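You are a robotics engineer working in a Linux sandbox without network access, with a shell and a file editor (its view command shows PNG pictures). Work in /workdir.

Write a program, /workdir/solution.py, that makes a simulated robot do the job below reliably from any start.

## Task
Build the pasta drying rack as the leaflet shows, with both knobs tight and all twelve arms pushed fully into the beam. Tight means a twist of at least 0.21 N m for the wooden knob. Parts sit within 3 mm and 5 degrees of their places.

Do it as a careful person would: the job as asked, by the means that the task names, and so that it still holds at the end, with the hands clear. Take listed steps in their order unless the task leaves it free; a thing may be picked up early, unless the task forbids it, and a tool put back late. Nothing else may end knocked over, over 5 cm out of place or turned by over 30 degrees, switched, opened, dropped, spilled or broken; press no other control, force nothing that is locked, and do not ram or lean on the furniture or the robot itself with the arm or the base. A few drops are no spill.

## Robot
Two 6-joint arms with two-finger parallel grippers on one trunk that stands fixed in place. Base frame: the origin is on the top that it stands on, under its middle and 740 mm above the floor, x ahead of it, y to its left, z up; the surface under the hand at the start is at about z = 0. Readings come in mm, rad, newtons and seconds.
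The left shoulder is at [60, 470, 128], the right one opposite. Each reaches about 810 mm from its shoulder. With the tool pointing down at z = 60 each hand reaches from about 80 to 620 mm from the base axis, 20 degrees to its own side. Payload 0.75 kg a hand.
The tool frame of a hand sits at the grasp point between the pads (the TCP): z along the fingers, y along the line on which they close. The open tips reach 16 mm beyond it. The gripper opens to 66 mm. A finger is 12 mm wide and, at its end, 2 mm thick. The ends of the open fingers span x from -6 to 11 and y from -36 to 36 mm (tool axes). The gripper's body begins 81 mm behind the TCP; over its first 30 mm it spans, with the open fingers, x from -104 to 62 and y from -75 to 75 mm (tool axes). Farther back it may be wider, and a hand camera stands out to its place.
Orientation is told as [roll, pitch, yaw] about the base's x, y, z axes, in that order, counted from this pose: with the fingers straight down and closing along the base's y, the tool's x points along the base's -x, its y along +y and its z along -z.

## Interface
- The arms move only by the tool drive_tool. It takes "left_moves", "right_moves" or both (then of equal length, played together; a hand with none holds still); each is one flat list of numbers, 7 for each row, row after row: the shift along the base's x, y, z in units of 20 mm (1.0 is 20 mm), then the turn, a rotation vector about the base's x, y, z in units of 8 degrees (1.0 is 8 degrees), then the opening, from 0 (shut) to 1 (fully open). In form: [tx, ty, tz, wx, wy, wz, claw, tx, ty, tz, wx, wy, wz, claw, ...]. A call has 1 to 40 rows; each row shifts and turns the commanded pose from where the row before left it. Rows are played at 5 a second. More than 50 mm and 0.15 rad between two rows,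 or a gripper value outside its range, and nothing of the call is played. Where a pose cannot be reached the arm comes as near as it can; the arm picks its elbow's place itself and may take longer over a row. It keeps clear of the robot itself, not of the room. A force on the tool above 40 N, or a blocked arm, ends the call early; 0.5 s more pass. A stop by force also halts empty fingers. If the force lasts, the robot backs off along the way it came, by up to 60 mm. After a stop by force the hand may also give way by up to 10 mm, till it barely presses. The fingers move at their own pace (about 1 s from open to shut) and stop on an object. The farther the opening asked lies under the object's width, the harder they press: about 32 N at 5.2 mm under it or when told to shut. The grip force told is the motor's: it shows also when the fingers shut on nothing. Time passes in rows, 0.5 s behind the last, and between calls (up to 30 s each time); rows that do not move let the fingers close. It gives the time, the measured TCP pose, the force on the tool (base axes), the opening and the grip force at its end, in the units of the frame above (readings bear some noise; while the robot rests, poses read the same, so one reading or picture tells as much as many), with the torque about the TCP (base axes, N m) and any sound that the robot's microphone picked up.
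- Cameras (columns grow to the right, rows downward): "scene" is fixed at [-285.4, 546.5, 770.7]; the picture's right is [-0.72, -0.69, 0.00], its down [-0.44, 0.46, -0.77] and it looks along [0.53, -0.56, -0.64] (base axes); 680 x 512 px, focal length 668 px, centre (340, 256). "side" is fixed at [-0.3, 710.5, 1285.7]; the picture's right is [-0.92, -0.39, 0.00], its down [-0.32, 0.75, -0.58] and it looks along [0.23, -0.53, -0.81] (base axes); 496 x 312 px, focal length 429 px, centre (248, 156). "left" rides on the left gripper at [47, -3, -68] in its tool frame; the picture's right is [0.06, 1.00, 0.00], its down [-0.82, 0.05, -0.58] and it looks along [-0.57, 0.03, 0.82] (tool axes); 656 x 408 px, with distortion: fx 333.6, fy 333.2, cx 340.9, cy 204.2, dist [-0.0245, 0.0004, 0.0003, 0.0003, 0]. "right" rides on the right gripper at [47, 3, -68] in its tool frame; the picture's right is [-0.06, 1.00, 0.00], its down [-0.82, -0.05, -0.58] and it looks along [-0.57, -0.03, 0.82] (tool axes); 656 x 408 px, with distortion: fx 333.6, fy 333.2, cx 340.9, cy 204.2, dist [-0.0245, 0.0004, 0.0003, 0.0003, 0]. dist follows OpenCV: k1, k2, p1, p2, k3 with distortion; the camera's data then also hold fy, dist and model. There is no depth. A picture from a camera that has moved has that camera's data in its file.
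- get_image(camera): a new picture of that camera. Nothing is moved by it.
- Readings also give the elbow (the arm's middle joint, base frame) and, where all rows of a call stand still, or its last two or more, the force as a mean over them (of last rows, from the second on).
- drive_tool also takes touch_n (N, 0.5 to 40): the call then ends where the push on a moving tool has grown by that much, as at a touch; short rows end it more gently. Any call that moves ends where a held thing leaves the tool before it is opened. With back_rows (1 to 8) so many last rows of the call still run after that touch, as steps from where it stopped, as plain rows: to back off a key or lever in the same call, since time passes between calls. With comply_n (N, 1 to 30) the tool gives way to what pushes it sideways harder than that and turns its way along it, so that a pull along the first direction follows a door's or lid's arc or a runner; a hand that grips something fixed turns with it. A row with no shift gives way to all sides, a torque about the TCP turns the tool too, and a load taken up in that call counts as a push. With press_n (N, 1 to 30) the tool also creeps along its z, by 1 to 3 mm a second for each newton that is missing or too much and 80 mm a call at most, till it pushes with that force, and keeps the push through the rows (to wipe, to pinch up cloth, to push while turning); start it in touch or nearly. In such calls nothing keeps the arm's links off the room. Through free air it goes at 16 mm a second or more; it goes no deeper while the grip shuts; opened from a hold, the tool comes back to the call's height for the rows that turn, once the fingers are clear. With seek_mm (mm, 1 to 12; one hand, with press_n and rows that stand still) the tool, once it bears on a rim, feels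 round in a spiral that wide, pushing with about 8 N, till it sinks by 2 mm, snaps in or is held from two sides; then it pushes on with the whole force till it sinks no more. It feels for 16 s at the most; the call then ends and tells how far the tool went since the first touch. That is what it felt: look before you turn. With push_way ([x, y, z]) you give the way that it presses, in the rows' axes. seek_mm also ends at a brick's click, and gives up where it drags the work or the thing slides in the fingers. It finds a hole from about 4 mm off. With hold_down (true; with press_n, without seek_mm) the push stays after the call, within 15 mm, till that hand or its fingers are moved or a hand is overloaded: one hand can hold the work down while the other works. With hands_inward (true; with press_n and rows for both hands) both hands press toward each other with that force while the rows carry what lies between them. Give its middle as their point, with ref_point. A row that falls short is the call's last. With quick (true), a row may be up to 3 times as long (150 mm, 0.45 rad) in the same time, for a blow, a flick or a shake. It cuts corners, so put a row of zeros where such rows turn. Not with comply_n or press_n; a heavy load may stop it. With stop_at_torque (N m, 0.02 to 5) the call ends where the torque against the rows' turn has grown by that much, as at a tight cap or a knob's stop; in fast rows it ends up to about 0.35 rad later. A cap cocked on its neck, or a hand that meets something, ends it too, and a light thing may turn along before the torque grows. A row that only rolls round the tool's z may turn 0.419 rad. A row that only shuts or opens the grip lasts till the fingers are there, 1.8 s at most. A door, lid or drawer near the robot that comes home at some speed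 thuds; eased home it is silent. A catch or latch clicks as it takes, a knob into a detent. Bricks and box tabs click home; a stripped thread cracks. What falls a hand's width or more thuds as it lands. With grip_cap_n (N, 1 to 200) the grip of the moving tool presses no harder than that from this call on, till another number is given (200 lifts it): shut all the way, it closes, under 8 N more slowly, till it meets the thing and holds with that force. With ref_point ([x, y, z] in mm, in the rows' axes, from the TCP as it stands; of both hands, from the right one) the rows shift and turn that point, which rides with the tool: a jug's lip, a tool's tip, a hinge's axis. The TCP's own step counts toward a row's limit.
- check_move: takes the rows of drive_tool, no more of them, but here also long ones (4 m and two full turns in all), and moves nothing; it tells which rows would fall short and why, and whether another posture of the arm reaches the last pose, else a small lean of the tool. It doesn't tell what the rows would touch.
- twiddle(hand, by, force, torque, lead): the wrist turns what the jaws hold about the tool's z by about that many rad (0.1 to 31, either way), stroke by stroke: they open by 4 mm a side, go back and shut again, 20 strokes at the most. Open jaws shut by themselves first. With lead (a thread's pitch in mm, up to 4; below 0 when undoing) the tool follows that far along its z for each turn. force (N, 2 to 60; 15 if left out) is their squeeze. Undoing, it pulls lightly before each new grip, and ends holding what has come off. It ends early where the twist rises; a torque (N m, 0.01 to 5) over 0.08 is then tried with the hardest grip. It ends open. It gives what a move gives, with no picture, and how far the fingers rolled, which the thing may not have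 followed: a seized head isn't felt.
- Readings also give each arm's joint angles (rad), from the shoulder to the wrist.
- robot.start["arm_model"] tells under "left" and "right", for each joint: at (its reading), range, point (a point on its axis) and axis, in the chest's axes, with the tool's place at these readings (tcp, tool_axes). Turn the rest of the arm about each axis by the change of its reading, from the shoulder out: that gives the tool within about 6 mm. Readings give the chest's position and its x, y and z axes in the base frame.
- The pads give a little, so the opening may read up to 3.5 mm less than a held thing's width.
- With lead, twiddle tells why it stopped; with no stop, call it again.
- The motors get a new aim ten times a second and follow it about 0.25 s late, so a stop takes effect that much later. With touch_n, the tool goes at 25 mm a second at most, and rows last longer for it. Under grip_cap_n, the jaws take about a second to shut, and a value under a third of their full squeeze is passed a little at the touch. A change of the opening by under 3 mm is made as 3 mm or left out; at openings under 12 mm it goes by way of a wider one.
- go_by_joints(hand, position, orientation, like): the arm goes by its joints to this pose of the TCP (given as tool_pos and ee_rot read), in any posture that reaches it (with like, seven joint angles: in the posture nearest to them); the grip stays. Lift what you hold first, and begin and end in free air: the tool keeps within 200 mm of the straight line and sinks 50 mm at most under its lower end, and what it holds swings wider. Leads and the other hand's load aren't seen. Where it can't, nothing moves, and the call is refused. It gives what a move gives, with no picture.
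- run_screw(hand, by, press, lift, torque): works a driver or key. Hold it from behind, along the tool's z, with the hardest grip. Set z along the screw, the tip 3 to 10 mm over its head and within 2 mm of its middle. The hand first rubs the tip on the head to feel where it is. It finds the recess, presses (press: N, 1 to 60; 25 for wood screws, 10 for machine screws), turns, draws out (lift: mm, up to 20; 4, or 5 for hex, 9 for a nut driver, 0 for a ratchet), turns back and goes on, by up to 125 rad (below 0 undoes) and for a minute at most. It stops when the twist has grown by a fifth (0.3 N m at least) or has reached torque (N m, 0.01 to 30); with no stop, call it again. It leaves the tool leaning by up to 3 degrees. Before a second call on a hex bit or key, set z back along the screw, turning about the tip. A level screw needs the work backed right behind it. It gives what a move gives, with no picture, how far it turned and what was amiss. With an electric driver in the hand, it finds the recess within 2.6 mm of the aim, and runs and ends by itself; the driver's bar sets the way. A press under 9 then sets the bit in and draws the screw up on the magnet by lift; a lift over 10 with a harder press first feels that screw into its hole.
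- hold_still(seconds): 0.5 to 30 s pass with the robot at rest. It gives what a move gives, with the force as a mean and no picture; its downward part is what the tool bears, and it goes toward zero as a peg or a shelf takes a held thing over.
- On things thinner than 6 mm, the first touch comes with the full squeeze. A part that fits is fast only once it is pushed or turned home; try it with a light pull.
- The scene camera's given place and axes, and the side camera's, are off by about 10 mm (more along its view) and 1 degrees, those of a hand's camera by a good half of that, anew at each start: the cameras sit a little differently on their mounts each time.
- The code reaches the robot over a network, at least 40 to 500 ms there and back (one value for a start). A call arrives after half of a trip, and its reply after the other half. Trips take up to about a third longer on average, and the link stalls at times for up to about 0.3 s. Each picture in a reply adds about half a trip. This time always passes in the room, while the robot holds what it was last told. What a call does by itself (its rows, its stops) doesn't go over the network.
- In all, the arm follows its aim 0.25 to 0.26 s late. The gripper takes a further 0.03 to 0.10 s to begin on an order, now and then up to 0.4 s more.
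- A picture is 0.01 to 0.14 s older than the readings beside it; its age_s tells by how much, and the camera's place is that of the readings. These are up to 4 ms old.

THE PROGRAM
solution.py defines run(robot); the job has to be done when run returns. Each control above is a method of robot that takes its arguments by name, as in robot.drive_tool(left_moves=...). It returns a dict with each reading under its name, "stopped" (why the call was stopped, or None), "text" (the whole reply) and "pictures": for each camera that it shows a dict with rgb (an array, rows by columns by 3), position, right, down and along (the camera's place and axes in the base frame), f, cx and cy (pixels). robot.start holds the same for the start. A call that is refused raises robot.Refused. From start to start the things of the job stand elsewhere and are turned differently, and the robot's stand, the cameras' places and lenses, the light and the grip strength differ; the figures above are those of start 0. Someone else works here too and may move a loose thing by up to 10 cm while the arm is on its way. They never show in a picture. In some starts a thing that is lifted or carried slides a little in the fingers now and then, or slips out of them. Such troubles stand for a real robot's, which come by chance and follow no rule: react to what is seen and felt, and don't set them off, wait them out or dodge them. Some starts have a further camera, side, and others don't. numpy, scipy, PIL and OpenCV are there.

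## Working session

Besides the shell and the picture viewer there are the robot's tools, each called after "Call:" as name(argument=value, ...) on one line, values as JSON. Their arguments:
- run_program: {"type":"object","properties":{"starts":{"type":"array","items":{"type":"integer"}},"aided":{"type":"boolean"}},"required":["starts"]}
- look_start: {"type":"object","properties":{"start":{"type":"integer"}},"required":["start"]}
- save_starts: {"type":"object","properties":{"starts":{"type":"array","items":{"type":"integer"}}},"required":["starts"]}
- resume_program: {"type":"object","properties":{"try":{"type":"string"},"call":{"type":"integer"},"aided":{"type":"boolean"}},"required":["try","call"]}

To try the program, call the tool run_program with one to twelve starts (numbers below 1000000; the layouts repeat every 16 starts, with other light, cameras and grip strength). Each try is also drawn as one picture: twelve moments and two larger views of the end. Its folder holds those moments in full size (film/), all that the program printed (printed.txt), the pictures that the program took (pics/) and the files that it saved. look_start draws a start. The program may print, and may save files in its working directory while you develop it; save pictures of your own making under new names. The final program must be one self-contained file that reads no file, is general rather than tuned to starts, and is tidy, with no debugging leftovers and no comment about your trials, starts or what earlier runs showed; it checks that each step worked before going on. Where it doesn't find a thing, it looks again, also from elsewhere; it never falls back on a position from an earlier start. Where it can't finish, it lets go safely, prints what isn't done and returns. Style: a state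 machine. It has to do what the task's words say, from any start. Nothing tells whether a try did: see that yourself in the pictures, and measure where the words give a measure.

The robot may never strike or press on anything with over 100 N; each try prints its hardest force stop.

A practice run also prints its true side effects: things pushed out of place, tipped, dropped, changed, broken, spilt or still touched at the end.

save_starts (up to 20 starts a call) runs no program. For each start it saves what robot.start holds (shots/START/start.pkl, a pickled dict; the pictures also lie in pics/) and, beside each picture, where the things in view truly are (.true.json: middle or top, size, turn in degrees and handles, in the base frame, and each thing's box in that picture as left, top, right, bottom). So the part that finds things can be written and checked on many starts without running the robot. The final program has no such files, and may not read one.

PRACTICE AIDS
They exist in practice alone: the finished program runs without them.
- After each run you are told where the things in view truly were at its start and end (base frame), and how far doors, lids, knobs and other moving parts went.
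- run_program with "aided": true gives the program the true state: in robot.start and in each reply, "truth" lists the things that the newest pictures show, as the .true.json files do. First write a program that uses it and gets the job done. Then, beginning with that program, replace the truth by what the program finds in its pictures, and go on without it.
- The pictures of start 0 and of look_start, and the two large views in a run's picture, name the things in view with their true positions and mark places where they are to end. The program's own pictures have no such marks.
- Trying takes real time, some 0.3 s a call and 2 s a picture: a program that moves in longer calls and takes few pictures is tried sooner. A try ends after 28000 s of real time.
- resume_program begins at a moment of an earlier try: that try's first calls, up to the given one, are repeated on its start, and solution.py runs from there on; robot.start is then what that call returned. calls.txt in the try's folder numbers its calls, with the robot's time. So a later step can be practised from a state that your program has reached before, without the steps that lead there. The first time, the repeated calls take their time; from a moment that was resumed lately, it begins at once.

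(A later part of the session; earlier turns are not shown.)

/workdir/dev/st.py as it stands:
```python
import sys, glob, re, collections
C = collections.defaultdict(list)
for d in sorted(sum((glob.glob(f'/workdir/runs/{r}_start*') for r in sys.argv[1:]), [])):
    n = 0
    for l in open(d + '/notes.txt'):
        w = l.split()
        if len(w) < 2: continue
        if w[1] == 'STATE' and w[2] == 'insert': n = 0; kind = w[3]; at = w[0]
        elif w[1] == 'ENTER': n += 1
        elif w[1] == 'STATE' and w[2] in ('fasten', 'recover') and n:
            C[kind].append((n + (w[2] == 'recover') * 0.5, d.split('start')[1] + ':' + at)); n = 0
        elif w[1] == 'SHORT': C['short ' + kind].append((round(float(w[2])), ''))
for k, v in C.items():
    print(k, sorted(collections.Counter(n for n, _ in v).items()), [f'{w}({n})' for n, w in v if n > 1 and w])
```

```bash
cd /workdir && cat src/h_sight.py; cat src/b_shapes.py
```

```text
from g_room import *  # dev


# ---------------------------------------------------------------- finding and following parts in pictures

SIZES = {'base': (270, 70, 30), 'beam': (270, 40, 26), 'post': (215, 30, 30), 'foot': (160, 30, 30),
         'arm': (150, 10, 24), 'knob': (25, 25, 22)}
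DARK_KINDS = ('foot', 'beam')
RESTS = {'base': [shift(z=15)],
         'beam': [shift(z=13), pose(rx(np.pi / 2), (0, 0, 20))],
         'post': [shift(8, 0, 15), pose(rz(np.pi), (-8, 0, 15))],
         'foot': [pose(rx(k * np.pi / 2), (0, 0, 15)) for k in range(4)],
         'arm': [shift(z=19), shift(z=5)],
         'knob': [shift(z=11)] + [pose(rz(k * np.pi / 8) @ ry(np.pi / 2), (0, 0, 14)) for k in range(16)]}
FINGER_MASK = np.array([(8.7, 0, 15.9), (8.7, 1.8, 15.9), (18, 22.5, -30.4), (18, 70, -30.4), (-23.5, 70, -44.4),
                        (-23.5, 6.1, -44.4), (-1.5, 0, 15.9)])
FIT_NOISE = spread(0.15, 0.08)
CELL = 2.5   # mm, of the maps that show the table from above


def flat(T, mm, degrees):
    """The covariance, in its own axes, of a thing at T that may have slid and turned on the table."""
    return turned(spread((mm, mm, 0.01), (0.001, 0.001, degrees)), T[:3, :3])


def propped(T):
    """The covariance, in its own axes, of a long thing at T that may lie on or against something."""
    lift, tip = np.r_[7 * T[2, :3], 0, 0, 0], np.r_[0, 0, 0, 5 * DEG * np.cross(T[2, :3], EX)]
    return np.outer(lift, lift) + np.outer(tip, tip)


def lies(kind, T, tumbled):
    """The poses in which a part may lie at a place T of the table, and the freedom that it has in each."""
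    if not tumbled:
        return [(T @ rest, 0.0) for rest in RESTS[kind][:2 if kind == 'post' else 1]]
    if kind in ('knob', 'base'):
        return [(T @ rest, 0.0) for rest in RESTS[kind]]
    rolls = (0,) if kind == 'arm' else (0, -28, 28)
    props = [np.eye(4)] + [pose(ry(pitch * DEG) @ rx(roll * DEG), 20 * EZ) for pitch in (0, -12, 12) for roll in rolls]
    poses = [T @ shift(*rest[:3, 3]) @ prop @ pose(rest[:3, :3]) for rest in RESTS[kind] for prop in props]
    return [(each, propped(each) + spread(0, (7, 0, 0))) for each in poses]


class Sight(View):
    """A picture together with what is known of the room."""

    def __init__(self, room, name, picture):
        super().__init__(picture)
        self.room, self.belief, self.camera = room, room.belief, room.cameras[name]
        self.name = name  # dev
        self.tones = None
        mask = np.zeros((self.h, self.w), np.uint8)
        back = inv(self.camera.world)
        balls = [(np.linspace((0, 0, 20), (-180, 0, 585), 30), np.r_[50, 45, 40, np.full(27, 30)])]
        for hand in room.hands:
            if hand.camera is self.camera:
                for side in (-1, 1):
                    corners = apply(inv(self.camera.T), (FINGER_MASK + (0, hand.gap / 2, 0)) * (1, side, 1))
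                    cv2.fillPoly(mask, [np.round(self.project(corners)).astype(np.int32)], 1)
            else:
                (centres,), radii = hand.balls(hand.q[None], hand.gap)
                balls.append((centres, radii))
        for centres, radii in balls:
            for centre, radius in zip(apply(back, centres), radii):
                if centre[2] > radius:
                    across = unit(np.cross(centre, EX))
                    rim = [centre + 1.05 * radius * rmat(a * unit(centre)) @ across for a in np.arange(10) * np.pi / 5]
                    cv2.fillConvexPoly(mask, np.round(self.project(np.array(rim))).astype(np.int32), 1)
        self.hidden = cv2.dilate(mask, np.ones((7, 7))) > 0

    # -- following what is known

    def screens(self, shape, T, part=None):
        """The other parts that may hide some of a shape at T."""
        camera = self.camera.world
        points = apply(T, outline_points(shape, inv(T)[:3, 3], self.f, 10.0)[0])
        backs = [(other.shape, inv(other.world) @ camera) for other in self.room.parts if other is not part]
        return [(other, back) for other, back in backs if blocked(other, back[:3, 3], apply(back, points), -6).any()]

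    def share(self, shape, T, part=None):
        """How many points of the shape's outline show, and what share of all that is."""
        eye = inv(T)[:3, 3]
        whole = np.count_nonzero(~blocked(shape, eye, outline_points(shape, eye, self.f)[0]))
        count = Outline(self, shape, T).count and Outline(self, shape, T, self.screens(shape, T, part)).count
        return count, count / max(whole, 1)

    def follow(self, part, doubt=None):
        """Takes in where a known part shows. True if it is there, False if not, None if the picture can't tell.

        `doubt` is a node and a covariance: how that node may have moved since it was last seen."""
        T, J = self.belief.relative(self.camera, part)
        count, share = self.share(part.shape, T, part)
        if count < 12 or (count < 24 and share < 0.5):
            return None
        covariance, screens = J @ self.belief.P @ J.T + 4 * FIT_NOISE, self.screens(part.shape, T, part)
        noise = self.noise(part.kind, T)
        fit = match(self, part.shape, T, covariance, screens)
        steady = fit.proven(0.5) and self.belief.surprise(self.camera, part, fit, noise) < 30
        wider = None  # dev
        if doubt is not None and (share > 0.25 or doubt[0].parent is not None):
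            node, moved = doubt
            wider = match(self, part.shape, T, covariance + J[:, node.index] @ moved @ J[:, node.index].T, screens)
            if wider.proven(0.6) and (not steady or (wider.score > fit.score + 0.03
                                                     and self.belief.surprise(self.camera, part, wider, noise) > 25)):
                self.belief.loosen(node, moved)
                fit, steady = wider, True
        note('follow', self, part, fit, T, steady, fit is not None and doubt is not None and fit is wider)  # dev
        if not steady:
            return False if share > 0.3 and not fit.proven(0.5) else None
        self.belief.measure(self.camera, part, fit, noise)
        part.fit = fit
        if part.seat is None:
            part.sense += self.sense(part.kind, fit.T, screens)
            note('  sense', part.sense) if part.kind == 'post' else None  # dev
        return bool(part.sense > 0)

    def sense(self, kind, T, screens=()):
        """How much better the picture bears out the ends of a post at T than those of one that lies the other way."""
        if kind != 'post':
            return SURE
        outlines = [Outline(self, SHAPES[kind], T @ pose(rz(turn)), screens) for turn in (0, np.pi)]
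        this, other = ((self.bears_out(each) - 0.6) @ (np.abs(each.points[:, 0]) > 104) if each.count else 0 for each in outlines)
        return this - other

    def noise(self, kind, T):
        """The errors that all edges of a fitted shape share."""
        ray = T[:3, :3].T @ T[:3, 3]
        blur = 0.3 * norm(ray) / self.f
        covariance, scale = FIT_NOISE + spread(blur, 0), (0.2 + blur) / SIZES.get(kind, [40])[0]
        if kind == 'leaflet':
            covariance = spread(3, 2)
        covariance[:3, :3] += np.outer(ray, ray) * scale ** 2
        return covariance

    def follow_all(self, parts):
        """Follows the parts, those that show best first."""
        back = inv(self.camera.world)
        ranked = sorted(parts, key=lambda part: -Outline(self, part.shape, back @ part.world).count)
        return {part: self.follow(part) for part in ranked}

    def follow_fingers(self, hand):
        """Takes in where the fingers show to their own camera."""
        hidden, self.hidden = self.hidden, np.zeros_like(self.hidden)
        T, covariance = self.belief.predict(hand.camera, hand.tool)
        fit = match(self, finger_shape(hand.gap), T, covariance + FIT_NOISE)
        self.hidden, self.maps = hidden, {}
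        note('fingers', self, hand, fit, T)  # dev
        if fit.support > 0.7:
            self.belief.measure(hand.camera, hand.tool, fit, spread(0.3, 0.2))

    # -- finding what is not known

    def from_above(self, image, x, y, z):
        """The image's values at points of the room, and whether each of them shows."""
        points = apply(inv(self.camera.world), np.stack(np.broadcast_arrays(x, y, z), -1))
        pixels = self.project(points).astype(np.float32)
        shown = self.shows(pixels.reshape(-1, 2), 1).reshape(pixels.shape[:-1]) & (points[..., 2] > 30)
        return cv2.remap(image, pixels, None, cv2.INTER_LINEAR), shown

    def tone(self):
        """Each pixel's lightness, warmth and yellowness, compared with the table's."""
        if self.tones is None:
            colours = cv2.GaussianBlur(self.smooth, (0, 0), 0.8) + 1
            samples, shown = self.from_above(colours, *np.mgrid[0:620:6, -600:330:6], 0)
            samples = samples[shown] if shown.sum() > 50 else colours[~self.hidden]
            redness = samples[:, 0] / samples[:, 1]
            relative = colours / np.median(samples[redness > 0.88 * np.percentile(redness, 70)], 0)
            light = relative.mean(2)
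            self.tones = np.log(light), relative @ [1, 0, -1] / (light + 0.15), relative @ [-0.62, 1, -0.38] / (light + 0.15)
        return self.tones

    def likeness(self, kind):
        """How much each pixel looks like the wood of this kind of part, from 0 to 1."""
        light, warmth, yellow = self.tone()
        if kind in DARK_KINDS:
            image = np.clip(-yellow / 0.045, -0.3, 1.2)
        else:
            image = (np.clip(yellow / 0.025, -0.5, 1.2) + np.clip(light / 0.45, -0.2, 1)) / 2
        return np.where((warmth > -0.3) & (np.abs(yellow) < 0.2), image, 0).astype(np.float32)

    def silhouette(self, shape, T):
        mask = np.zeros((self.h, self.w), np.uint8)
        points = apply(T, outline_points(shape, inv(T)[:3, 3], self.f)[0])
        points = points[points[:, 2] > 30]
        if len(points) > 2:
            cv2.fillConvexPoly(mask, cv2.convexHull(np.round(self.project(points)).astype(np.int32)), 1)
        return mask

    def unexplained(self, kind, tumbled):
        """The likeness of all that is not a known thing. What has tumbled may lie on a thing of another wood."""
        image, back = self.likeness(kind), inv(self.camera.world)
        for part in self.room.parts + [self.room.leaflet] * (self.room.leaflet is not None):
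            if not tumbled or part is self.room.leaflet or (part.kind in DARK_KINDS) == (kind in DARK_KINDS):
                image[cv2.dilate(self.silhouette(part.shape, back @ part.world), np.ones((3, 3))) > 0] = 0
        return image

    def filled(self, kind, T, image):
        """The share of a part at T that has the colour it should."""
        pixels = self.project(apply(T, SHAPES[kind].balls()[:, :3]))
        u, v = np.round(pixels[self.shows(pixels)]).astype(int).T
        return float((cv2.blur(image, (3, 3))[v, u] > 0.25).mean()) if len(u) else 0.0

    def runs_on(self, kind, T, image):
        """Whether the colour of an arm at T goes on past one of its ends: then it truly lies nearer."""
        pixels = self.project(apply(T, np.outer([-80, -66, 80, 66], EX)))
        values = cv2.remap(cv2.blur(image, (3, 3)), pixels[None].astype(np.float32), None, cv2.INTER_LINEAR)[0]
        return kind == 'arm' and any(values[::2] > np.maximum(0.7 * values[1::2], 0.25))

    def stands_out(self, kind, T, image):
        """Whether a part at T is as light and warm as its wood, and little round it has its colour too."""
        light, warmth, _ = self.tone()
        inside, warm = self.silhouette(SHAPES[kind], T), warmth > (-0.2 if kind in DARK_KINDS else -0.04)
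        ring = (cv2.dilate(inside, np.ones((11, 11))) > cv2.dilate(inside, np.ones((7, 7)))) & ~self.hidden
        inside = (inside > 0) & ~self.hidden
        spill = (cv2.blur(image * warm, (3, 3))[ring] > 0.55 * np.median(image[inside])).mean()
        lighter = np.median(light[inside]) - np.median(light[ring])
        self.stats = 'warm %.2f spill %.2f lighter %.2f' % (warm[inside].mean(), spill, lighter)  # dev
        return warm[inside].mean() > 0.5 and spill < (0.1 if kind == 'knob' else 0.25) and (kind in DARK_KINDS or lighter > 0)

    def find_walls(self):
        """The table ends where its redness does, a little short of the walls."""
        redness = np.log((self.smooth[..., 0] + 4) / (self.smooth[..., 1] + 4))
        behind = 620 if self.room.leaflet is None else self.room.leaflet.place[0] + 100
        for wall, (x, y) in (('back_wall', np.mgrid[behind:950:2, -600:400:6]),
                             ('right_wall', np.mgrid[-540:-880:-2, 100:640:4][::-1])):
            values, shown = self.from_above(redness, x, y, 0)
            values = cv2.blur(values, (1, 7))
            drop = (np.clip(values[:-8] - values[8:], -0.15, 0.15) * (shown[:-8] & shown[8:])).mean(1)
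            if drop.max() > 0.008:
                setattr(self.room, wall, float((x if wall == 'back_wall' else y)[min(np.argmax(drop) + 9, len(x) - 1), 0]))

    def find_leaflet(self):
        """The white sheet that leans behind the kit."""
        light, warmth, _ = self.tone()
        white = ((light > 0.3) & (warmth < -0.28)).astype(np.float32)
        x, y = (v.reshape(-1, 1) for v in np.mgrid[350:750:8, -500:250:8])
        across, up = (v.ravel() for v in np.meshgrid([-235, -195, -100, 0, 100, 195, 235], [-0.1, 0.04, 0.3, 0.6, 0.95, 1.1]))
        inside = (np.abs(across) < 210) & (up > 0) & (up < 1)
        values, shown = self.from_above(white, x + 148.5 * up, y + across, 257 * up + 0 * x)
        votes = ((values - 0.5) * shown) @ np.where(inside, 1.0, -1.0)
        best = np.argmax(votes)
        T = shift(x[best, 0], y[best, 0])
        fit = self.try_pose('leaflet', T, flat(T, 12, 3))
        if fit.support > 0.55:
            self.room.leaflet = self.enter('leaflet', fit, T)

    def candidates(self, kind, image, most):
        """Poses on the table at which a patch of the part's size and tone shows."""
        room, (length, width, height) = self.room, SIZES[kind]
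        x, y = np.mgrid[-40:room.back_wall + 20:CELL, room.right_wall - 30:room.left_bound + 60:CELL]
        values, shown = self.from_above(image, x, y, height - 6)
        values, middle = values * shown, np.array([x.mean(), y.mean()])
        size = int(np.hypot(*values.shape))
        inner = [int(v / CELL / 2) * 2 + 1 for v in (width, length)]
        outer = [v + 8 for v in inner]
        found = []
        for angle in np.arange(-np.pi / 2, np.pi / 2, np.pi if kind == 'knob' else 5 * DEG):
            R = rz(angle)[:2, :2]
            warp = np.column_stack([R[::-1, ::-1], ((np.array(values.shape) - 1) / 2 - R @ [size / 2, size / 2])[::-1]])
            chart = cv2.warpAffine(values, warp, (size, size), flags=cv2.INTER_LINEAR | cv2.WARP_INVERSE_MAP)
            score = (cv2.blur(chart, inner) - cv2.blur(chart, outer)) / (1 - np.prod(inner) / np.prod(outer))
            body, aside = cv2.blur(chart, inner), inner[0] + 2
            score = np.minimum(score, 1.5 * (body - np.maximum(np.roll(body, aside, 1), np.roll(body, -aside, 1))))
            for i, j in zip(*np.nonzero((score > 0.25) & (score == cv2.dilate(score, np.ones((9, 9)))))):
                found.append((score[i, j], pose(rz(angle), (*(middle + R @ [i - size / 2, j - size / 2] * CELL), 0))))
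        kept = []
        for _, T in sorted(found, key=lambda each: -each[0]):
            if len(kept) < most and all((np.abs(between(K, T)[:2]) > (0.6 * length, width + 8)).any() for K in kept):
                kept.append(T)
        return kept

    def try_pose(self, kind, T, freedom):
        """Fits a part that shows near where it would if it rested at T."""
        camera, doubt = self.belief.predict(None, self.camera)
        seen = inv(camera) @ T
        tilt = np.sqrt(np.trace(doubt[3:, 3:]) / 3)
        ray = seen[:3, :3].T @ seen[:3, 3]
        covariance = freedom + spread(0.2, tilt / DEG)
        covariance[:3, :3] += np.outer(ray, ray) * tilt ** 2
        return match(self, SHAPES[kind], seen, covariance, self.screens(SHAPES[kind], seen))

    def enter(self, kind, fit, rest, freedom=0.0):
        """Makes a newly found part known. But for the given freedom, it lies as high and as level as the pose `rest`."""
        covariance = flat(rest, 60, 0.1 if kind == 'knob' and rest[2, 2] > 0.5 else 20) + spread(0.15, 0.05) + freedom
        part = self.belief.add(Part(kind, rest, None), covariance)
        self.belief.measure(self.camera, part, fit, self.noise(kind, fit.T))
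        return part

    def discover(self, kinds, tumbled=False):
        """Looks for the parts of these kinds that are not known yet."""
        for kind in filter(self.room.missing, kinds):
            image = self.unexplained(kind, tumbled)
            for T in self.candidates(kind, image, self.room.missing(kind) + 3):
                fit, rest, freedom = max(((self.try_pose(kind, rest, flat(rest, 5, 2.5) + freedom), rest, freedom)
                                          for rest, freedom in lies(kind, T, tumbled)),
                                         key=lambda each: each[0].score - self.runs_on(kind, each[0].T, image)
                                         + 0.1 * np.sign(self.sense(kind, each[0].T)))
                note('candidate', self, kind, fit, rest, image)  # dev
                if not self.convincing(kind, fit, image):
                    continue
                share = self.share(SHAPES[kind], fit.T)[1]
                whole = share > 0.85 and fit.proven(0.75, 0.25) and (kind != 'foot' or len(fit.ends) == 2)   # not half a beam
                note('  sense found', self.sense(kind, fit.T), whole) if kind == 'post' else None  # dev
                if whole and self.room.missing(kind) and self.sense(kind, fit.T) >= SURE:
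                    self.room.parts.append(self.enter(kind, fit, rest, freedom))
                elif share > 0.4:
                    self.room.glimpse(kind, apply(rest, np.outer([-0.5, 0.5], SIZES[kind][0] * EX)))

    def convincing(self, kind, fit, image):
        """Whether a fit has the edges and the colour of a part, where nothing else is."""
        centres = apply(self.camera.world @ fit.T, SHAPES[kind].balls()[:, :3])
        self.stats = ''  # dev
        return (fit.support > 0.8 and self.filled(kind, fit.T, self.likeness(kind)) > 0.8 and self.filled(kind, fit.T, image) > 0.55
                and self.stands_out(kind, fit.T, image)
                and Solids((part.shape, part.world) for part in self.room.parts).distance(centres, 0.0) > 0)
from a_geometry import *  # dev


# ---------------------------------------------------------------- the parts' shapes

class Shape:
    """Edges to look for, and solids that hide things, in a part's own axes."""

    def __init__(self):
        self.lines = []   # from, to, the normals of the two faces, the way to the darker side
        self.rings = []   # centre, outward axis, radius, the slopes of the two faces, whether it rims a dark hole
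        self.cones = []   # from, to, the radius at either
        self.rods = []    # from, to, radius
        self.boxes = []   # low corner, high corner

    def line(self, a, b, n1, n2, dark=(0, 0, 0)):
        self.lines.append(np.array([a, b, n1, n2, dark], float))

    def box(self, low, high):
        self.boxes.append(np.array([low, high], float))

    def prism(self, outline, half):
        """Edges of a counter-clockwise (x, z) outline drawn out along y."""
        points = [np.array([x, 0, z], float) for x, z in outline]
        sides = list(zip(points, points[1:] + points[:1]))
        normals = [unit(np.cross(EY, b - a)) for a, b in sides]
        for i, (a, b) in enumerate(sides):
            self.line(a - half * EY, a + half * EY, normals[i], normals[i - 1])
            for s in (-1, 1):
                self.line(a + s * half * EY, b + s * half * EY, normals[i], s * EY)

    def block(self, x0, x1, half, z0, z1):
        self.prism([(x0, z0), (x1, z0), (x1, z1), (x0, z1)], half)
        self.box((x0, -half, z0), (x1, half, z1))

    def ring(self, centre, axis, radius, slopes=(0, 90), hole=False):
        self.rings.append((np.array(centre, float), np.array(axis, float), radius, np.multiply(slopes, DEG), hole))

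    def rod(self, a, b, radius, bevel):
        a, b = np.array(a, float), np.array(b, float)
        self.rods.append((a, b, radius))
        self.cones.append((a, b, radius, radius))
        self.ring(a, unit(a - b), radius - bevel)
        self.ring(b, unit(b - a), radius - bevel)

    def balls(self):
        """Rows of x, y, z and radius that roughly fill the shape."""
        out = []
        for low, high in self.boxes:
            radius = min(high - low) / 2
            counts = np.ceil((high - low - 2 * radius) / (1.6 * radius) - 0.01).astype(int) + 1
            grid = np.meshgrid(*[np.linspace(a + radius, b - radius, n) for a, b, n in zip(low, high, counts)])
            out += [(*p, 1.25 * radius) for p in np.reshape(grid, (3, -1)).T]
        for a, b, radius in self.rods:
            inset = min(radius, norm(b - a) / 2) * unit(b - a)
            out += [(*p, 1.2 * radius) for p in np.linspace(a + inset, b - inset, int(norm(b - a) / 14) + 1)]
        return np.array(out)


# Long parts lie along their own x. Outer sizes are those that show, a little inside the rounded edges.
SLOT_X, POST_X = 105.0, 46.0
ARM_XS = (-115.0, -69.0, -23.0, 23.0, 69.0, 115.0)
TENON, STUD = 22.0, 40.0


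def base_shape():
    s = Shape()
    a, b, end, m = SLOT_X - 15.35, SLOT_X + 15.2, 134.2, 10.05
    s.prism([(-end, -14.3), (end, -14.3), (end, 15), (b, 15), (b, 0.4), (a, 0.4), (a, 15),
             (-a, 15), (-a, 0.4), (-b, 0.4), (-b, 15), (-end, 15)], 34.7)
    for x0, x1, top in ((-end, end, 0.4), (-a, a, 15), (b, end, 15), (-end, -b, 15)):
        s.box((x0, -34.7, -14.3), (x1, 34.7, top))
    for x in (-POST_X, POST_X):
        for out in (EX, EY, -EX, -EY):
            middle, along = np.array([x, 0, 15]) + m * out, np.cross(EZ, out)
            s.line(middle - m * along, middle + m * along, EZ, EZ, -out)
    return s


def foot_shape():
    s = Shape()
    n, end, low, high = 35.4, 79.7, -14.3, 14.7
    s.prism([(-end, low), (-n, low), (-n, -0.6), (n, -0.6), (n, low), (end, low), (end, high), (-end, high)], 14.55)
    for x0, x1, bottom in ((-end, end, -0.6), (-end, -n, low), (n, end, low)):
        s.box((x0, -14.55, bottom), (x1, 14.55, high))
    return s


def post_shape():
    s = Shape()
    s.block(-99.7, 99.7, 14.7, -14.7, 14.7)
    s.block(-100 - TENON, -99.7, 9.85, -9.85, 9.85)
    s.rod((99.7, 0, 0), (99.7 + STUD, 0, 0), 3.8, 0.7)
    return s


def beam_shape():
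    s = Shape()
    s.block(-134.7, 134.7, 19.45, -12.7, 12.4)
    for side in (-1, 1):
        for x in (-POST_X, POST_X):
            s.ring((x, 0, 12.9 * side), side * EZ, 4.35, hole=True)
        for x in ARM_XS:
            s.ring((x, 20.2 * side, 0), side * EY, 4.95, hole=True)
    return s


def knob_shape():
    s = Shape()
    s.rods.append((-11 * EZ, 11 * EZ, 14.0))
    s.cones += [(-11 * EZ, 9.5 * EZ, 14.0, 14.0), (11.5 * EZ, 16.8 * EZ, 13.2, 7.0)]
    s.ring(-11 * EZ, -EZ, 13.9)
    for z, radius, slopes in ((9.5, 14.0, (0, 22)), (11.5, 13.2, (22, 49)), (16.8, 7.0, (49, 90))):
        s.ring(z * EZ, EZ, radius, slopes)
    return s


def arm_shape():
    s = Shape()
    s.rod((-75, 0, 0), (75, 0, 0), 4.9, 0.4)
    return s


def leaflet_shape():
    """The sheet, leaning back from its lower edge."""
    s = Shape()
    half, top = 210 * EY, np.array([148.5, 0, 257])
    front = unit(np.cross(top, EY))
    for a, b, dark in ((-half, half, -top), (half, half + top, EY), (-half, top - half, -EY), (top - half, top + half, top)):
        s.line(a + 2 * EZ, b + 2 * EZ, front, front, dark)
    return s


def finger_shape(gap):
    """The straight edges that the fingers show to their own camera, in tool axes."""
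    s = Shape()
    for side in (-1, 1):
        for a, b, dark in (((8.78, 1.85, 15.4), (16.99, 20.39, -26.1), (0, -side, -1)),
                           ((0.0, -0.05, 15.85), (7.8, -0.05, 15.85), (0, side, 0)),
                           ((-1.36, -0.06, 15.4), (-19.12, 4.93, -33.1), (0, side, 0))):
            s.line(*[(x, side * (gap / 2 + y), z) for x, y, z in (a, b)], EX, EX, dark)
    return s


SHAPES = {'base': base_shape(), 'foot': foot_shape(), 'post': post_shape(), 'beam': beam_shape(),
          'knob': knob_shape(), 'arm': arm_shape(), 'leaflet': leaflet_shape()}
```

```bash
cd /workdir && cat src/i_motion.py src/g_room.py; cat dev/g.sh; grep -n "DROP\|TROUBLE" runs/048_start20/notes.txt | head -30
```

```text
from h_sight import *  # dev


# ---------------------------------------------------------------- moving and looking

BEST_RAY = unit([0, -0.2, 1])   # where in its picture a hand camera sees past the fingers best
TOUCH = 27.0                    # N, more than the joints' friction ever shows


def frame(z, y):
    """The orientation with this z axis and a y axis near the given one."""
    z = unit(z)
    x = unit(np.cross(y, z))
    return np.array([x, np.cross(z, x), z]).T


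class Body:
    """The robot's controls, kept in step with what is known of the room."""

    def __init__(self, robot):
        self.robot, self.room = robot, Room(robot.start)
        self.belief = self.room.belief

    def call(self, control, **arguments):
        try:
            reply = getattr(self.robot, control)(**arguments)
        except self.robot.Refused as refusal:
            raise Trouble(f'{control} was refused: {refusal}')
        for hand in self.room.hands:
            hand.read(reply)
        return reply

    def drive(self, rows):
        """Plays the rows of one hand, or equally many of both."""
        for first in range(0, max(map(len, rows.values())), 40):
            reply = self.call('drive_tool', **{f'{hand.name}_moves': sum(rows[hand][first:first + 40], []) for hand in rows})
            if reply['stopped'] or 'out of reach' in reply['text']:
                for hand in rows:
                    hand.forget_aim()
                raise Trouble(reply['stopped'] or 'a move fell short')

    def steer(self, aims, speed):
        """Leads one hand, or both in step, through their aims."""
        least = max(len(hand.rows(aims[hand], speed, 3)) for hand in aims) if len(aims) > 1 else 0
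        self.drive({hand: hand.rows(aims[hand], speed, least) for hand in aims})

    def move(self, hand, path, speed=1.0, force=None, point=(0, 0, 0)):
        before = hand.q
        self.steer({hand: hand.aims(path, force, point)}, speed)
        if force is None:
            note('  residual', hand.name, (hand.aim - hand.q - sag(hand.q) - hand.way * play(hand.q)) / DEG, hand.way, hand.q)  # dev
            hand.learn_aim(before)

    def ease(self, *hands, force=(0, 0, 0)):
        self.steer({hand: hand.easing(force) for hand in hands}, 0.25)

    def go(self, hand, goal):
        """Takes the arm to a posture, round all obstacles."""
        path = self.room.route(hand, goal)
        if not path:
            raise Trouble(f'no free way for the {hand.name} arm')
        self.move(hand, path)

    def glide(self, hand, T, speed=0.4):
        """Takes the tool straight to a pose."""
        path = hand.line(hand.tool.world, T)
        if np.abs(np.diff(np.vstack([hand.q, path]), axis=0)).max() > 1:
            raise Trouble(f'the {hand.name} wrist cannot follow')
        self.move(hand, path[1:], speed)

    def press(self, hand, T, force=(0, 0, 0), point=(0, 0, 0), speed=0.12):
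        """Steers the tool to a pose while it may be in touch with something, to bear on that with the force."""
        self.move(hand, hand.line(hand.pose_at(hand.course), T)[1:], speed, force, point)

    def settle(self, hand, T, tolerance=1.0, point=(0, 0, 0), tries=5):
        """Corrects the tool's pose till a point that rides with it is within the tolerance. Gives what is left."""
        for left in range(tries, -1, -1):
            miss = between(hand.tool.world @ shift(*point), T @ shift(*point))
            error = max(norm(miss[:3]), 60 * norm(miss[3:]))
            note('settle', hand, miss, T)  # dev
            if error < tolerance or not left or norm(hand.force) > TOUCH:
                return error
            self.move(hand, [hand.posture(T)], 0.3)

    def roll(self, hand, angle, pace=0.4):
        """Turns the wrist alone."""
        count = int(abs(angle) / pace) + 1
        turn = fk(hand.aim)[:3, 2] * angle / count
        hand.aim, hand.course = (q + angle * np.eye(6)[5] for q in (hand.aim, hand.course))
        self.drive({hand: [hand.row(turn=turn)] * count})

    def grip(self, hand, opening):
        hand.opening = opening
        self.drive({hand: [hand.row()]})

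    def photograph(self, name):
        return Sight(self.room, name, self.robot.get_image(camera=name)['pictures'][name])

    def face(self, hand, point, distance, **options):
        """Points the hand's camera at a point, if it can."""
        postures = self.vantages(hand, point, distance, **options)
        for _ in range(3):
            if len(postures):
                path = self.room.route(hand, postures[0])
                if path:
                    self.move(hand, path)
                    return True
                postures = postures[travel(postures, postures[0]) > 300]
        return False

    def vantages(self, hand, point, distance, way=-EZ, unlike=None, beside=(), marks=()):
        """Free postures, the best first, from which the camera sees the point and the marks, looking about along `way`.

        The wrist is turned `unlike` it is in that posture, and the other arm has room for the postures `beside`."""
        rng = np.random.default_rng(1)
        ways = np.array([unit(way + rng.normal(0, scatter, 3)) for scatter in np.linspace(0, 0.6, 900)])
        ranges = distance * (1 + 0.7 * rng.uniform(size=len(ways)) ** 3)
        mount = inv(hand.camera.T @ pose(frame(BEST_RAY, EY)))
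        q = hand.posture(np.array([pose(frame(d, rng.normal(size=3)), point - r * d) for d, r in zip(ways, ranges)]) @ mount)
        able = leeway(q) > 0.05
        q, ways, ranges = q[able], ways[able], ranges[able]
        cost = travel(q, hand.q) / 2500 + 1.5 * norm(ways - unit(way), axis=1) ** 2 + ranges / distance
        if unlike is not None:
            cost += np.maximum(0, 1.2 - np.abs(q - unlike)[:, 5])
        cameras = hand.pose_at(q) @ hand.camera.T
        for mark in marks:
            x, y, z = np.einsum('nij,ni->jn', cameras[:, :3, :3], mark - cameras[:, :3, 3])
            cost += 0.8 * ((np.abs(y) > 0.54 * z) | (np.abs(x) > 0.28 * z) & (y > -0.28 * z))   # cut off, or behind a finger
        solids = self.room.obstacles([hand.load]).arm(self.room.other(hand), beside)
        cost += 1.5 * (solids.distance(point - np.linspace(40, ranges, 30).T[..., None] * ways[:, None], 8.0) < 0)
        good = solids.distance(*hand.balls(q, OPEN)) > MARGIN + 10
        return q[good][np.argsort(cost[good])]
from f_hand import *  # dev
from scipy.sparse.csgraph import dijkstra


# ---------------------------------------------------------------- the room, and ways through it

COUNTS = {'base': 1, 'beam': 1, 'post': 2, 'foot': 2, 'arm': 12, 'knob': 2}
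MARGIN = 20.0   # mm to keep from everything on a free move
SURE = 4.0      # outline points that suffice to tell a post's stud from its tenon


class Part(Node):
    """A thing on the table. Once it is in the rack, `seat` tells where. `fit` is how it showed last.

    `sense` sums up how much the pictures speak for its lying this way round."""

    def __init__(self, kind, T, parent):
        super().__init__(T, parent)
        self.kind, self.seat, self.fit, self.sense = kind, None, None, SURE

    @property
    def shape(self):
        return SHAPES[self.kind]

    def balls(self, T):
        balls = self.shape.balls()
        return np.column_stack([apply(T, balls[:, :3]), balls[:, 3]])


class Solids:
    """Rounded boxes and balls to keep clear of."""

    def __init__(self, shapes=()):
        self.items, self.balls = [], np.zeros((0, 4))
        self.shapes(shapes)

    def arm(self, hand, postures=()):
        centres, radii = hand.balls(np.array([hand.q, *postures]), hand.gap)
        self.balls = np.column_stack([centres.reshape(-1, 3), np.tile(radii, len(centres))])
        return self

    def box(self, low, high, T=np.eye(4), radius=0.0):
        self.items.append((inv(T @ shift(*np.add(low, high) / 2)), np.subtract(high, low) / 2, radius))

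    def rod(self, a, b, radius):
        axis = unit(np.subtract(b, a))
        across = unit(np.cross(axis, [0.6, 0.5, 0.62]))
        self.box((0, 0, 0), (norm(np.subtract(b, a)), 0, 0), pose(np.array([axis, across, np.cross(axis, across)]).T, a), radius)

    def shapes(self, placed):
        for shape, T in placed:
            for low, high in shape.boxes:
                self.box(low, high, T)
            for a, b, radius in shape.rods:
                inset = min(radius, norm(b - a) / 2 - 1) * unit(b - a)
                self.rod(*apply(T, [a + inset, b - inset]), 1.1 * radius)
        return self

    def distance(self, centres, radii):
        """The least distance of the balls from the solids, for each set of centres."""
        least = np.full(centres.shape[:-1], 500.0)
        for back, half, radius in self.items:
            out = np.abs(centres @ back[:3, :3].T + back[:3, 3]) - half
            least = np.minimum(least, np.sqrt((np.maximum(out, 0) ** 2).sum(-1)) + np.minimum(out.max(-1), 0) - radius)
        if len(self.balls):
            others, sizes = self.balls[:, :3], self.balls[:, 3]
            squares = (centres ** 2).sum(-1)[..., None] + (others ** 2).sum(-1) - 2 * centres @ others.T
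            least = np.minimum(least, (np.sqrt(np.maximum(squares, 0)) - sizes).min(-1))
        return (least - radii).min(-1)


class Room:
    """Everything that has been found, and what that leaves free for the arms."""

    def __init__(self, start):
        self.belief = Belief()
        self.hands = [Hand(name, self.belief, start) for name in ('left', 'right')]
        self.cameras = {hand.name: hand.camera for hand in self.hands}
        self.cameras['scene'] = self.belief.add(Node(View(start['pictures']['scene']).given), spread((8, 8, 16), 0.9))
        self.parts, self.leaflet, self.trays = [], None, []
        self.hints, self.glimpses = [], []   # kinds and points: to look at yet, and where a part showed in part
        self.shunned = []   # tool poses at which a grasp has failed
        self.back_wall, self.right_wall, self.left_bound = 800.0, -760.0, 345.0

    def other(self, hand):
        return self.hands[hand is self.hands[0]]

    def all(self, kind):
        return [part for part in self.parts if part.kind == kind]

    def missing(self, kind):
        return COUNTS[kind] - len(self.all(kind))

    def forget(self, part):
        """The part is no longer where it was, and is to be looked for round there."""
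        self.parts.remove(part)
        self.hints += [(part.kind, part.place * [[1, 1, 0]] + off * EY) for off in (90, -90, 0, 0)]

    def glimpse(self, kind, ends):
        if sum(norm((ends - before).mean(0)) < 40 for _, before in self.glimpses) < 3:
            self.glimpses.append((kind, ends))
            self.hints.append((kind, ends))

    def find_trays(self):
        """Arms that lie side by side are in a tray, which holds six of them across two combs."""
        rest = self.all('arm')
        while rest:
            T = rest[0].world
            places = apply(inv(T), [arm.place for arm in rest])
            row = (np.abs(places[:, 0]) < 12) & (np.abs(places[:, 1]) < 220)
            if row.sum() > 1:
                self.trays.append((T, places[row, 1].max() - 220, places[row, 1].min() + 220))
            rest = [arm for arm, taken in zip(rest, row) if not taken]

    @property
    def base(self):
        return self.all('base')[0]

    def fixtures(self):
        """Walls, the robot's own stands, the leaflet and the neighbouring work place."""
        solids = Solids()
        solids.box((self.back_wall, -2000, -100), (2000, 2000, 2000))
        solids.box((-2000, -2000, -100), (2000, self.right_wall, 2000))
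        for x, y, z in ((200, self.left_bound, 40), (200, 500, 150), (470, 440, 270)):
            solids.box((x, y, -100), (2000, 2000, z))
        solids.rod((0, 0, 0), (0, 0, 50), 52)
        solids.rod((0, 0, 50), (-180, 0, 585), 32)
        for hand in self.hands:
            x, y, _ = hand.stand.place
            solids.rod((x, y, 0), (x, y, 70), 100)
            solids.box((x - 200, y - 85, -20), (x + 85, y + 85, 0), radius=22)
        if self.leaflet is not None:
            solids.box((0, -212, 0), (6, 212, 302), self.leaflet.world @ pose(ry(30 * DEG)))
            solids.box((0, -212, 0), (190, 212, 4), self.leaflet.world)
        return solids

    def obstacles(self, skip=(), table=True, fixtures=True):
        solids = self.fixtures() if fixtures else Solids()
        if table:
            solids.box((-2000, -2000, -500), (2000, 2000, 0))
        for T, low, high in self.trays:
            for x0, x1, top in ((-44, -36, 1), (-36, 36, -14), (36, 44, 1)):
                solids.box((x0, low, -19), (x1, high, top), T)
        return solids.shapes((part.shape, part.world) for part in self.parts if part not in skip)

    def route(self, hand, goal):
        """Postures that lead freely to the goal, if any: the shortest way over a random road map, checked as needed."""
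        solids = self.obstacles([hand.load]).arm(self.other(hand))
        extra = () if hand.load is None else hand.load.balls(hand.load.T)
        gap, ends = max(hand.gap, hand.opening), np.array([hand.q, goal])
        at_ends = solids.distance(*hand.balls(ends, gap, extra))

        def free(q):
            needed = np.minimum((at_ends - 2 + 0.12 * travel(q[:, None], ends)).min(1), MARGIN)
            return (solids.distance(*hand.balls(q, gap, extra)) >= needed) & (stand_off(q) > min(*stand_off(ends), 12) - 2)

        def passable(a, b):
            q = np.linspace(a, b, int(travel(a, b) / 14) + 2)
            return free(q[::5]).all() and free(q).all()

        if passable(*ends):
            return [goal]
        rng = np.random.default_rng(0)
        retreats = hand.posture(np.array([shift(z=up) @ T @ shift(z=-back) for T in hand.pose_at(ends)
                                          for up in (0, 40, 90, 160, 240) for back in (0, 50, 110) if up or back]))
        for count, scatter in ((10, 0.25), (100, 0.25), (250, 0.6)):
            drawn = ends[0] + rng.uniform(-0.1, 1.1, (count, 1)) * (ends[1] - ends[0]) + rng.normal(0, scatter, (count, 6))
            drawn[:, 1] -= rng.uniform(0, 0.6, count)
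            stops = np.clip(np.concatenate([retreats, [hand.home], (ends + hand.home) / 2, drawn]), LOW, HIGH)
            stops = np.concatenate([ends, stops[free(stops)]])
            lengths, checked = travel(stops[:, None], stops) + 30, set()
            for _ in range(400):
                total, before = dijkstra(lengths, indices=1, return_predecessors=True)
                if not np.isfinite(total[0]):
                    break
                way = [0]
                while way[-1] != 1:
                    way.append(before[way[-1]])
                for a, b in zip(way, way[1:]):
                    if (a, b) not in checked and not passable(stops[a], stops[b]):
                        lengths[a, b] = lengths[b, a] = np.inf
                        break
                    checked.add((a, b))
                else:
                    return list(stops[way[1:]])
        return []
#!/bin/bash
# g.sh RUN [from] [to] [pattern]
awk -v a=${2:-0} -v b=${3:-99999} '$1+0>=a && $1+0<=b' /workdir/runs/$1/notes.txt | grep -E "${4:-STATE|FOUND \[|ENTER|SHORT|RELEASED|CHECK|bear|stopped|seen|MISSING|TROUBLE}" | cut -c1-${W:-130}
409:118 TROUBLE the foot does not go in
592:182 DROP 1
593:182 TROUBLE test drop
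925:274 DROP 2
926:274 TROUBLE test drop
1701:514 TROUBLE the beam does not go home
1754:528 TROUBLE the beam is not in its seat
1824:541 TROUBLE a part is nowhere to be seen: beam
1925:559 TROUBLE a part is nowhere to be seen: beam
2029:578 TROUBLE a part is nowhere to be seen: beam
2137:597 TROUBLE a part is nowhere to be seen: beam
2243:615 TROUBLE a part is nowhere to be seen: beam
2341:633 TROUBLE a part is nowhere to be seen: beam
```

View /workdir/runs/048_start20/film.png

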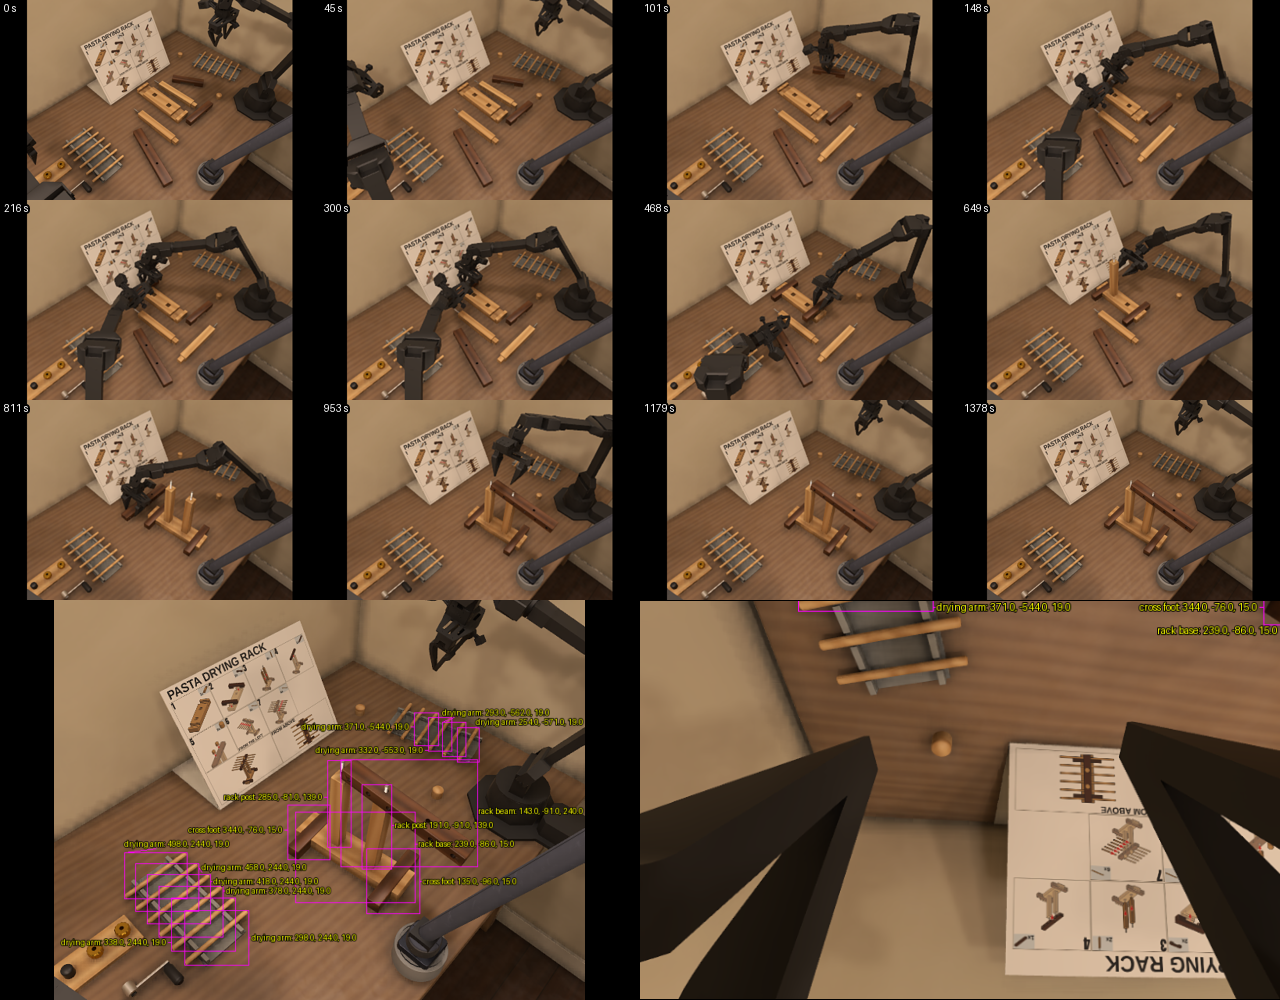

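```bash
cd /workdir && grep -n "STATE" runs/048_start20/notes.txt | grep beam | head -20; W=150 dev/g.sh 048_start20 440 530 "STATE|ENTER|SHORT|CHECK|bear|seen|TROUBLE"
```

```text
1243:357 STATE shift_rack beam 4
1340:388 STATE choose beam 4
1341:388 STATE set_aside beam 4
1384:405 STATE choose beam 4
1385:405 STATE fetch beam 4
1414:416 STATE insert beam 4
1489:444 STATE fasten beam 4
1494:447 STATE check beam 4
1532:458 STATE mend beam 4
1548:465 STATE check beam 4
1586:476 STATE mend beam 4
1605:484 STATE check beam 4
1643:495 STATE mend beam 4
1662:503 STATE check beam 4
1700:514 STATE mend beam 4
1702:514 STATE recover beam 4
1714:517 STATE choose beam 4
1715:517 STATE check beam 4
1755:528 STATE recover beam 4
1769:531 STATE choose beam 4
440   bear [ -0.9  -0.5 -36.9] (0, 0, 0) (0, 0, -1.0) [-2.1 -1.4 -37.0 | -0.2 -0.3 0.2]
441   bear [ -0.9  -0.6 -41. ] (0, 0, 0) (0, 0, -1.0) [-1.9 -1.4 -38.5 | -0.1 0.1 -0.1]
442   bear [ -0.8  -0.6 -41. ] (0, 0, 0) (0, 0, -5.0) [-0.7 -3.5 -38.7 | -0.9 0.6 -0.2]
444   seen [0.2 -2.2 -38.6 | -0.9 0.8 -1.2]
444 SHORT 1.4184044357329952
444 STATE fasten beam 4
447 STATE check beam 4
449 CHECK beam False [-0.0 -0.0 0.0 | 0.0 0.0 0.0] short 0.0 +- 3.0 False
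452 CHECK beam True [-4.7 1.9 3.4 | 0.2 -3.5 0.5] short 3.4 +- 0.5 p0.88 e0.33
455 CHECK beam None [-0.0 -0.0 9.1 | 0.0 0.0 0.0] short 9.1 +- 3.0 None
458 CHECK beam True [-5.2 -1.3 6.9 | 0.3 -2.9 0.7] short 6.9 +- 0.6 p0.51 e0.11
458 STATE mend beam 4
465 STATE check beam 4
467 CHECK beam False [-0.0 -0.0 0.0 | 0.0 0.0 0.0] short 0.0 +- 3.0 False
470 CHECK beam True [-4.4 -0.0 5.7 | 0.5 -3.4 -0.3] short 5.7 +- 0.6 p0.85 e0.43
473 CHECK beam None [-0.0 -0.0 9.1 | 0.0 0.0 0.0] short 9.1 +- 3.0 None
476 CHECK beam False [-0.0 -0.0 9.1 | 0.0 0.0 0.0] short 9.1 +- 3.0 False
476 STATE mend beam 4
484 STATE check beam 4
486 CHECK beam False [-0.0 -0.0 0.0 | 0.0 0.0 0.0] short 0.0 +- 3.0 False
489 CHECK beam True [-4.2 0.4 3.7 | 0.3 -3.1 -0.2] short 3.7 +- 0.6 p0.87 e0.44
492 CHECK beam None [-0.0 -0.0 9.1 | 0.0 0.0 0.0] short 9.1 +- 3.0 None
495 CHECK beam False [-0.0 -0.0 9.1 | 0.0 0.0 0.0] short 9.1 +- 3.0 False
495 STATE mend beam 4
503 STATE check beam 4
505 CHECK beam False [-0.0 -0.0 0.0 | 0.0 0.0 0.0] short 0.0 +- 3.0 False
508 CHECK beam True [-4.2 -0.2 3.9 | 0.5 -3.2 -0.4] short 3.9 +- 0.6 p0.85 e0.27
511 CHECK beam False [-0.0 -0.0 9.1 | 0.0 0.0 0.0] short 9.1 +- 3.0 False
514 CHECK beam False [-0.0 -0.0 9.1 | 0.0 0.0 0.0] short 9.1 +- 3.0 False
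514 STATE mend beam 4
514 TROUBLE the beam does not go home
514 STATE recover beam 4
517 STATE choose beam 4
517 STATE check beam 4
519 CHECK beam False [-0.0 -0.0 0.0 | 0.0 0.0 0.0] short 0.0 +- 3.0 False
522 CHECK beam True [-5.2 -0.9 5.4 | 0.2 -2.4 1.3] short 5.4 +- 0.5 p0.52 e0.18
525 CHECK beam False [-0.0 -0.0 9.1 | 0.0 0.0 0.0] short 9.1 +- 3.0 False
528 CHECK beam True [-4.7 -1.3 5.9 | 0.6 -2.5 0.2] short 5.9 +- 0.6 p0.51 e0.00
528 TROUBLE the beam is not in its seat
528 STATE recover beam 4
```

```bash
cd /workdir && python3 dev/st.py 048; python3 dev/st.py 047; cat dev/tr.py
```

```text
foot [(1.0, 22), (2.0, 2), (4.5, 4)] ['20:48(4.5)', '20:215(2.0)', '24:114(4.5)', '24:190(4.5)', '24:266(4.5)', '24:342(2.0)']
short post [(-8, 1), (-6, 1), (-5, 1), (-3, 1), (-1, 3), (0, 2), (1, 9), (2, 3), (5, 1), (7, 1)] []
post [(1.0, 19), (1.5, 1), (2.0, 2), (2.5, 4), (3.0, 2)] ['16:238(2.0)', '19:169(3.0)', '21:188(3.0)', '21:274(1.5)', '21:325(2.5)', '21:383(2.5)', '21:440(2.5)', '21:496(2.5)', '21:555(2.0)']
short beam [(1, 10)] []
beam [(1.0, 8), (2.0, 2), (4.5, 1)] ['18:345(4.5)', '26:330(2.0)', '27:348(2.0)']
knob [(1.0, 7), (2.0, 2), (4.0, 1), (4.5, 1)] ['17:518(2.0)', '18:500(4.5)', '24:632(2.0)', '26:403(4.0)']
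arm [(1.0, 5), (2.0, 1)] ['17:630(2.0)']
foot [(1.0, 21), (2.0, 1), (3.0, 1)] ['47:114(2.0)', '55:185(3.0)']
short post [(-8, 1), (-7, 1), (-6, 1), (-5, 1), (0, 6), (1, 1), (2, 5), (3, 2), (5, 1), (6, 1), (7, 1), (9, 1), (16, 2), (17, 21), (18, 5), (19, 1)] []
post [(1.0, 20), (2.0, 1), (4.5, 7)] ['47:195(2.0)', '49:185(4.5)', '49:284(4.5)', '49:375(4.5)', '49:462(4.5)', '49:558(4.5)', '49:648(4.5)', '49:734(4.5)']
short beam [(0, 1), (2, 1), (17, 1), (20, 1), (27, 2), (30, 2), (33, 1), (34, 1), (35, 1)] []
beam [(1.0, 8), (2.0, 1), (4.0, 1), (4.5, 1)] ['44:267(4.5)', '46:231(2.0)', '56:232(4.0)']
knob [(1.0, 14), (2.0, 3), (4.0, 1), (4.5, 1)] ['44:391(2.0)', '51:276(2.0)', '55:417(4.0)', '58:305(4.5)', '58:402(2.0)']
arm [(1.0, 91), (2.0, 11), (4.5, 3)] ['48:840(2.0)', '48:987(2.0)', '50:753(2.0)', '50:851(4.5)', '50:1019(2.0)', '51:575(2.0)', '51:731(2.0)', '55:720(4.5)', '55:897(4.5)', '56:818(2.0)', '58:937(2.0)', '58:996(2.0)', '59:733(2.0)', '59:787(2.0)']
"""tr.py KIND RUN[:start,..] [fail]: one line per entry attempt."""
import sys, glob, re
kind, run = sys.argv[1:3]; only = len(sys.argv) > 3
for d in sorted(glob.glob(f'/workdir/runs/{run}*')):
    L = open(d + '/notes.txt').read().split('\n'); steps = []; hand = ''
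    for i, l in enumerate(L):
        w = l.split()
        if len(w) < 2: continue
        if w[1] == 'settle': steps = []; hand = w[2][0]
        if w[1] == 'bear': steps.append(re.findall(r'\[([^\[\]|]*) \|', l)[-1])
        if w[1] == 'ENTER' and w[2] == kind:
            nxt = next(x.split()[1:3] for x in L[i + 1:] if re.search('STATE|ENTER', x))
            ok = nxt == ['STATE', 'fasten']
            f = lambda s: ','.join('%.0f' % float(v) for v in s.split()[:2]) + ',%.1f' % float(s.split()[2])
            if not (only and ok): print(d[-2:], w[0], hand, 'ok' if ok else 'NO', ' '.join(map(f, steps)), '=>', l[l.index('['):])
```

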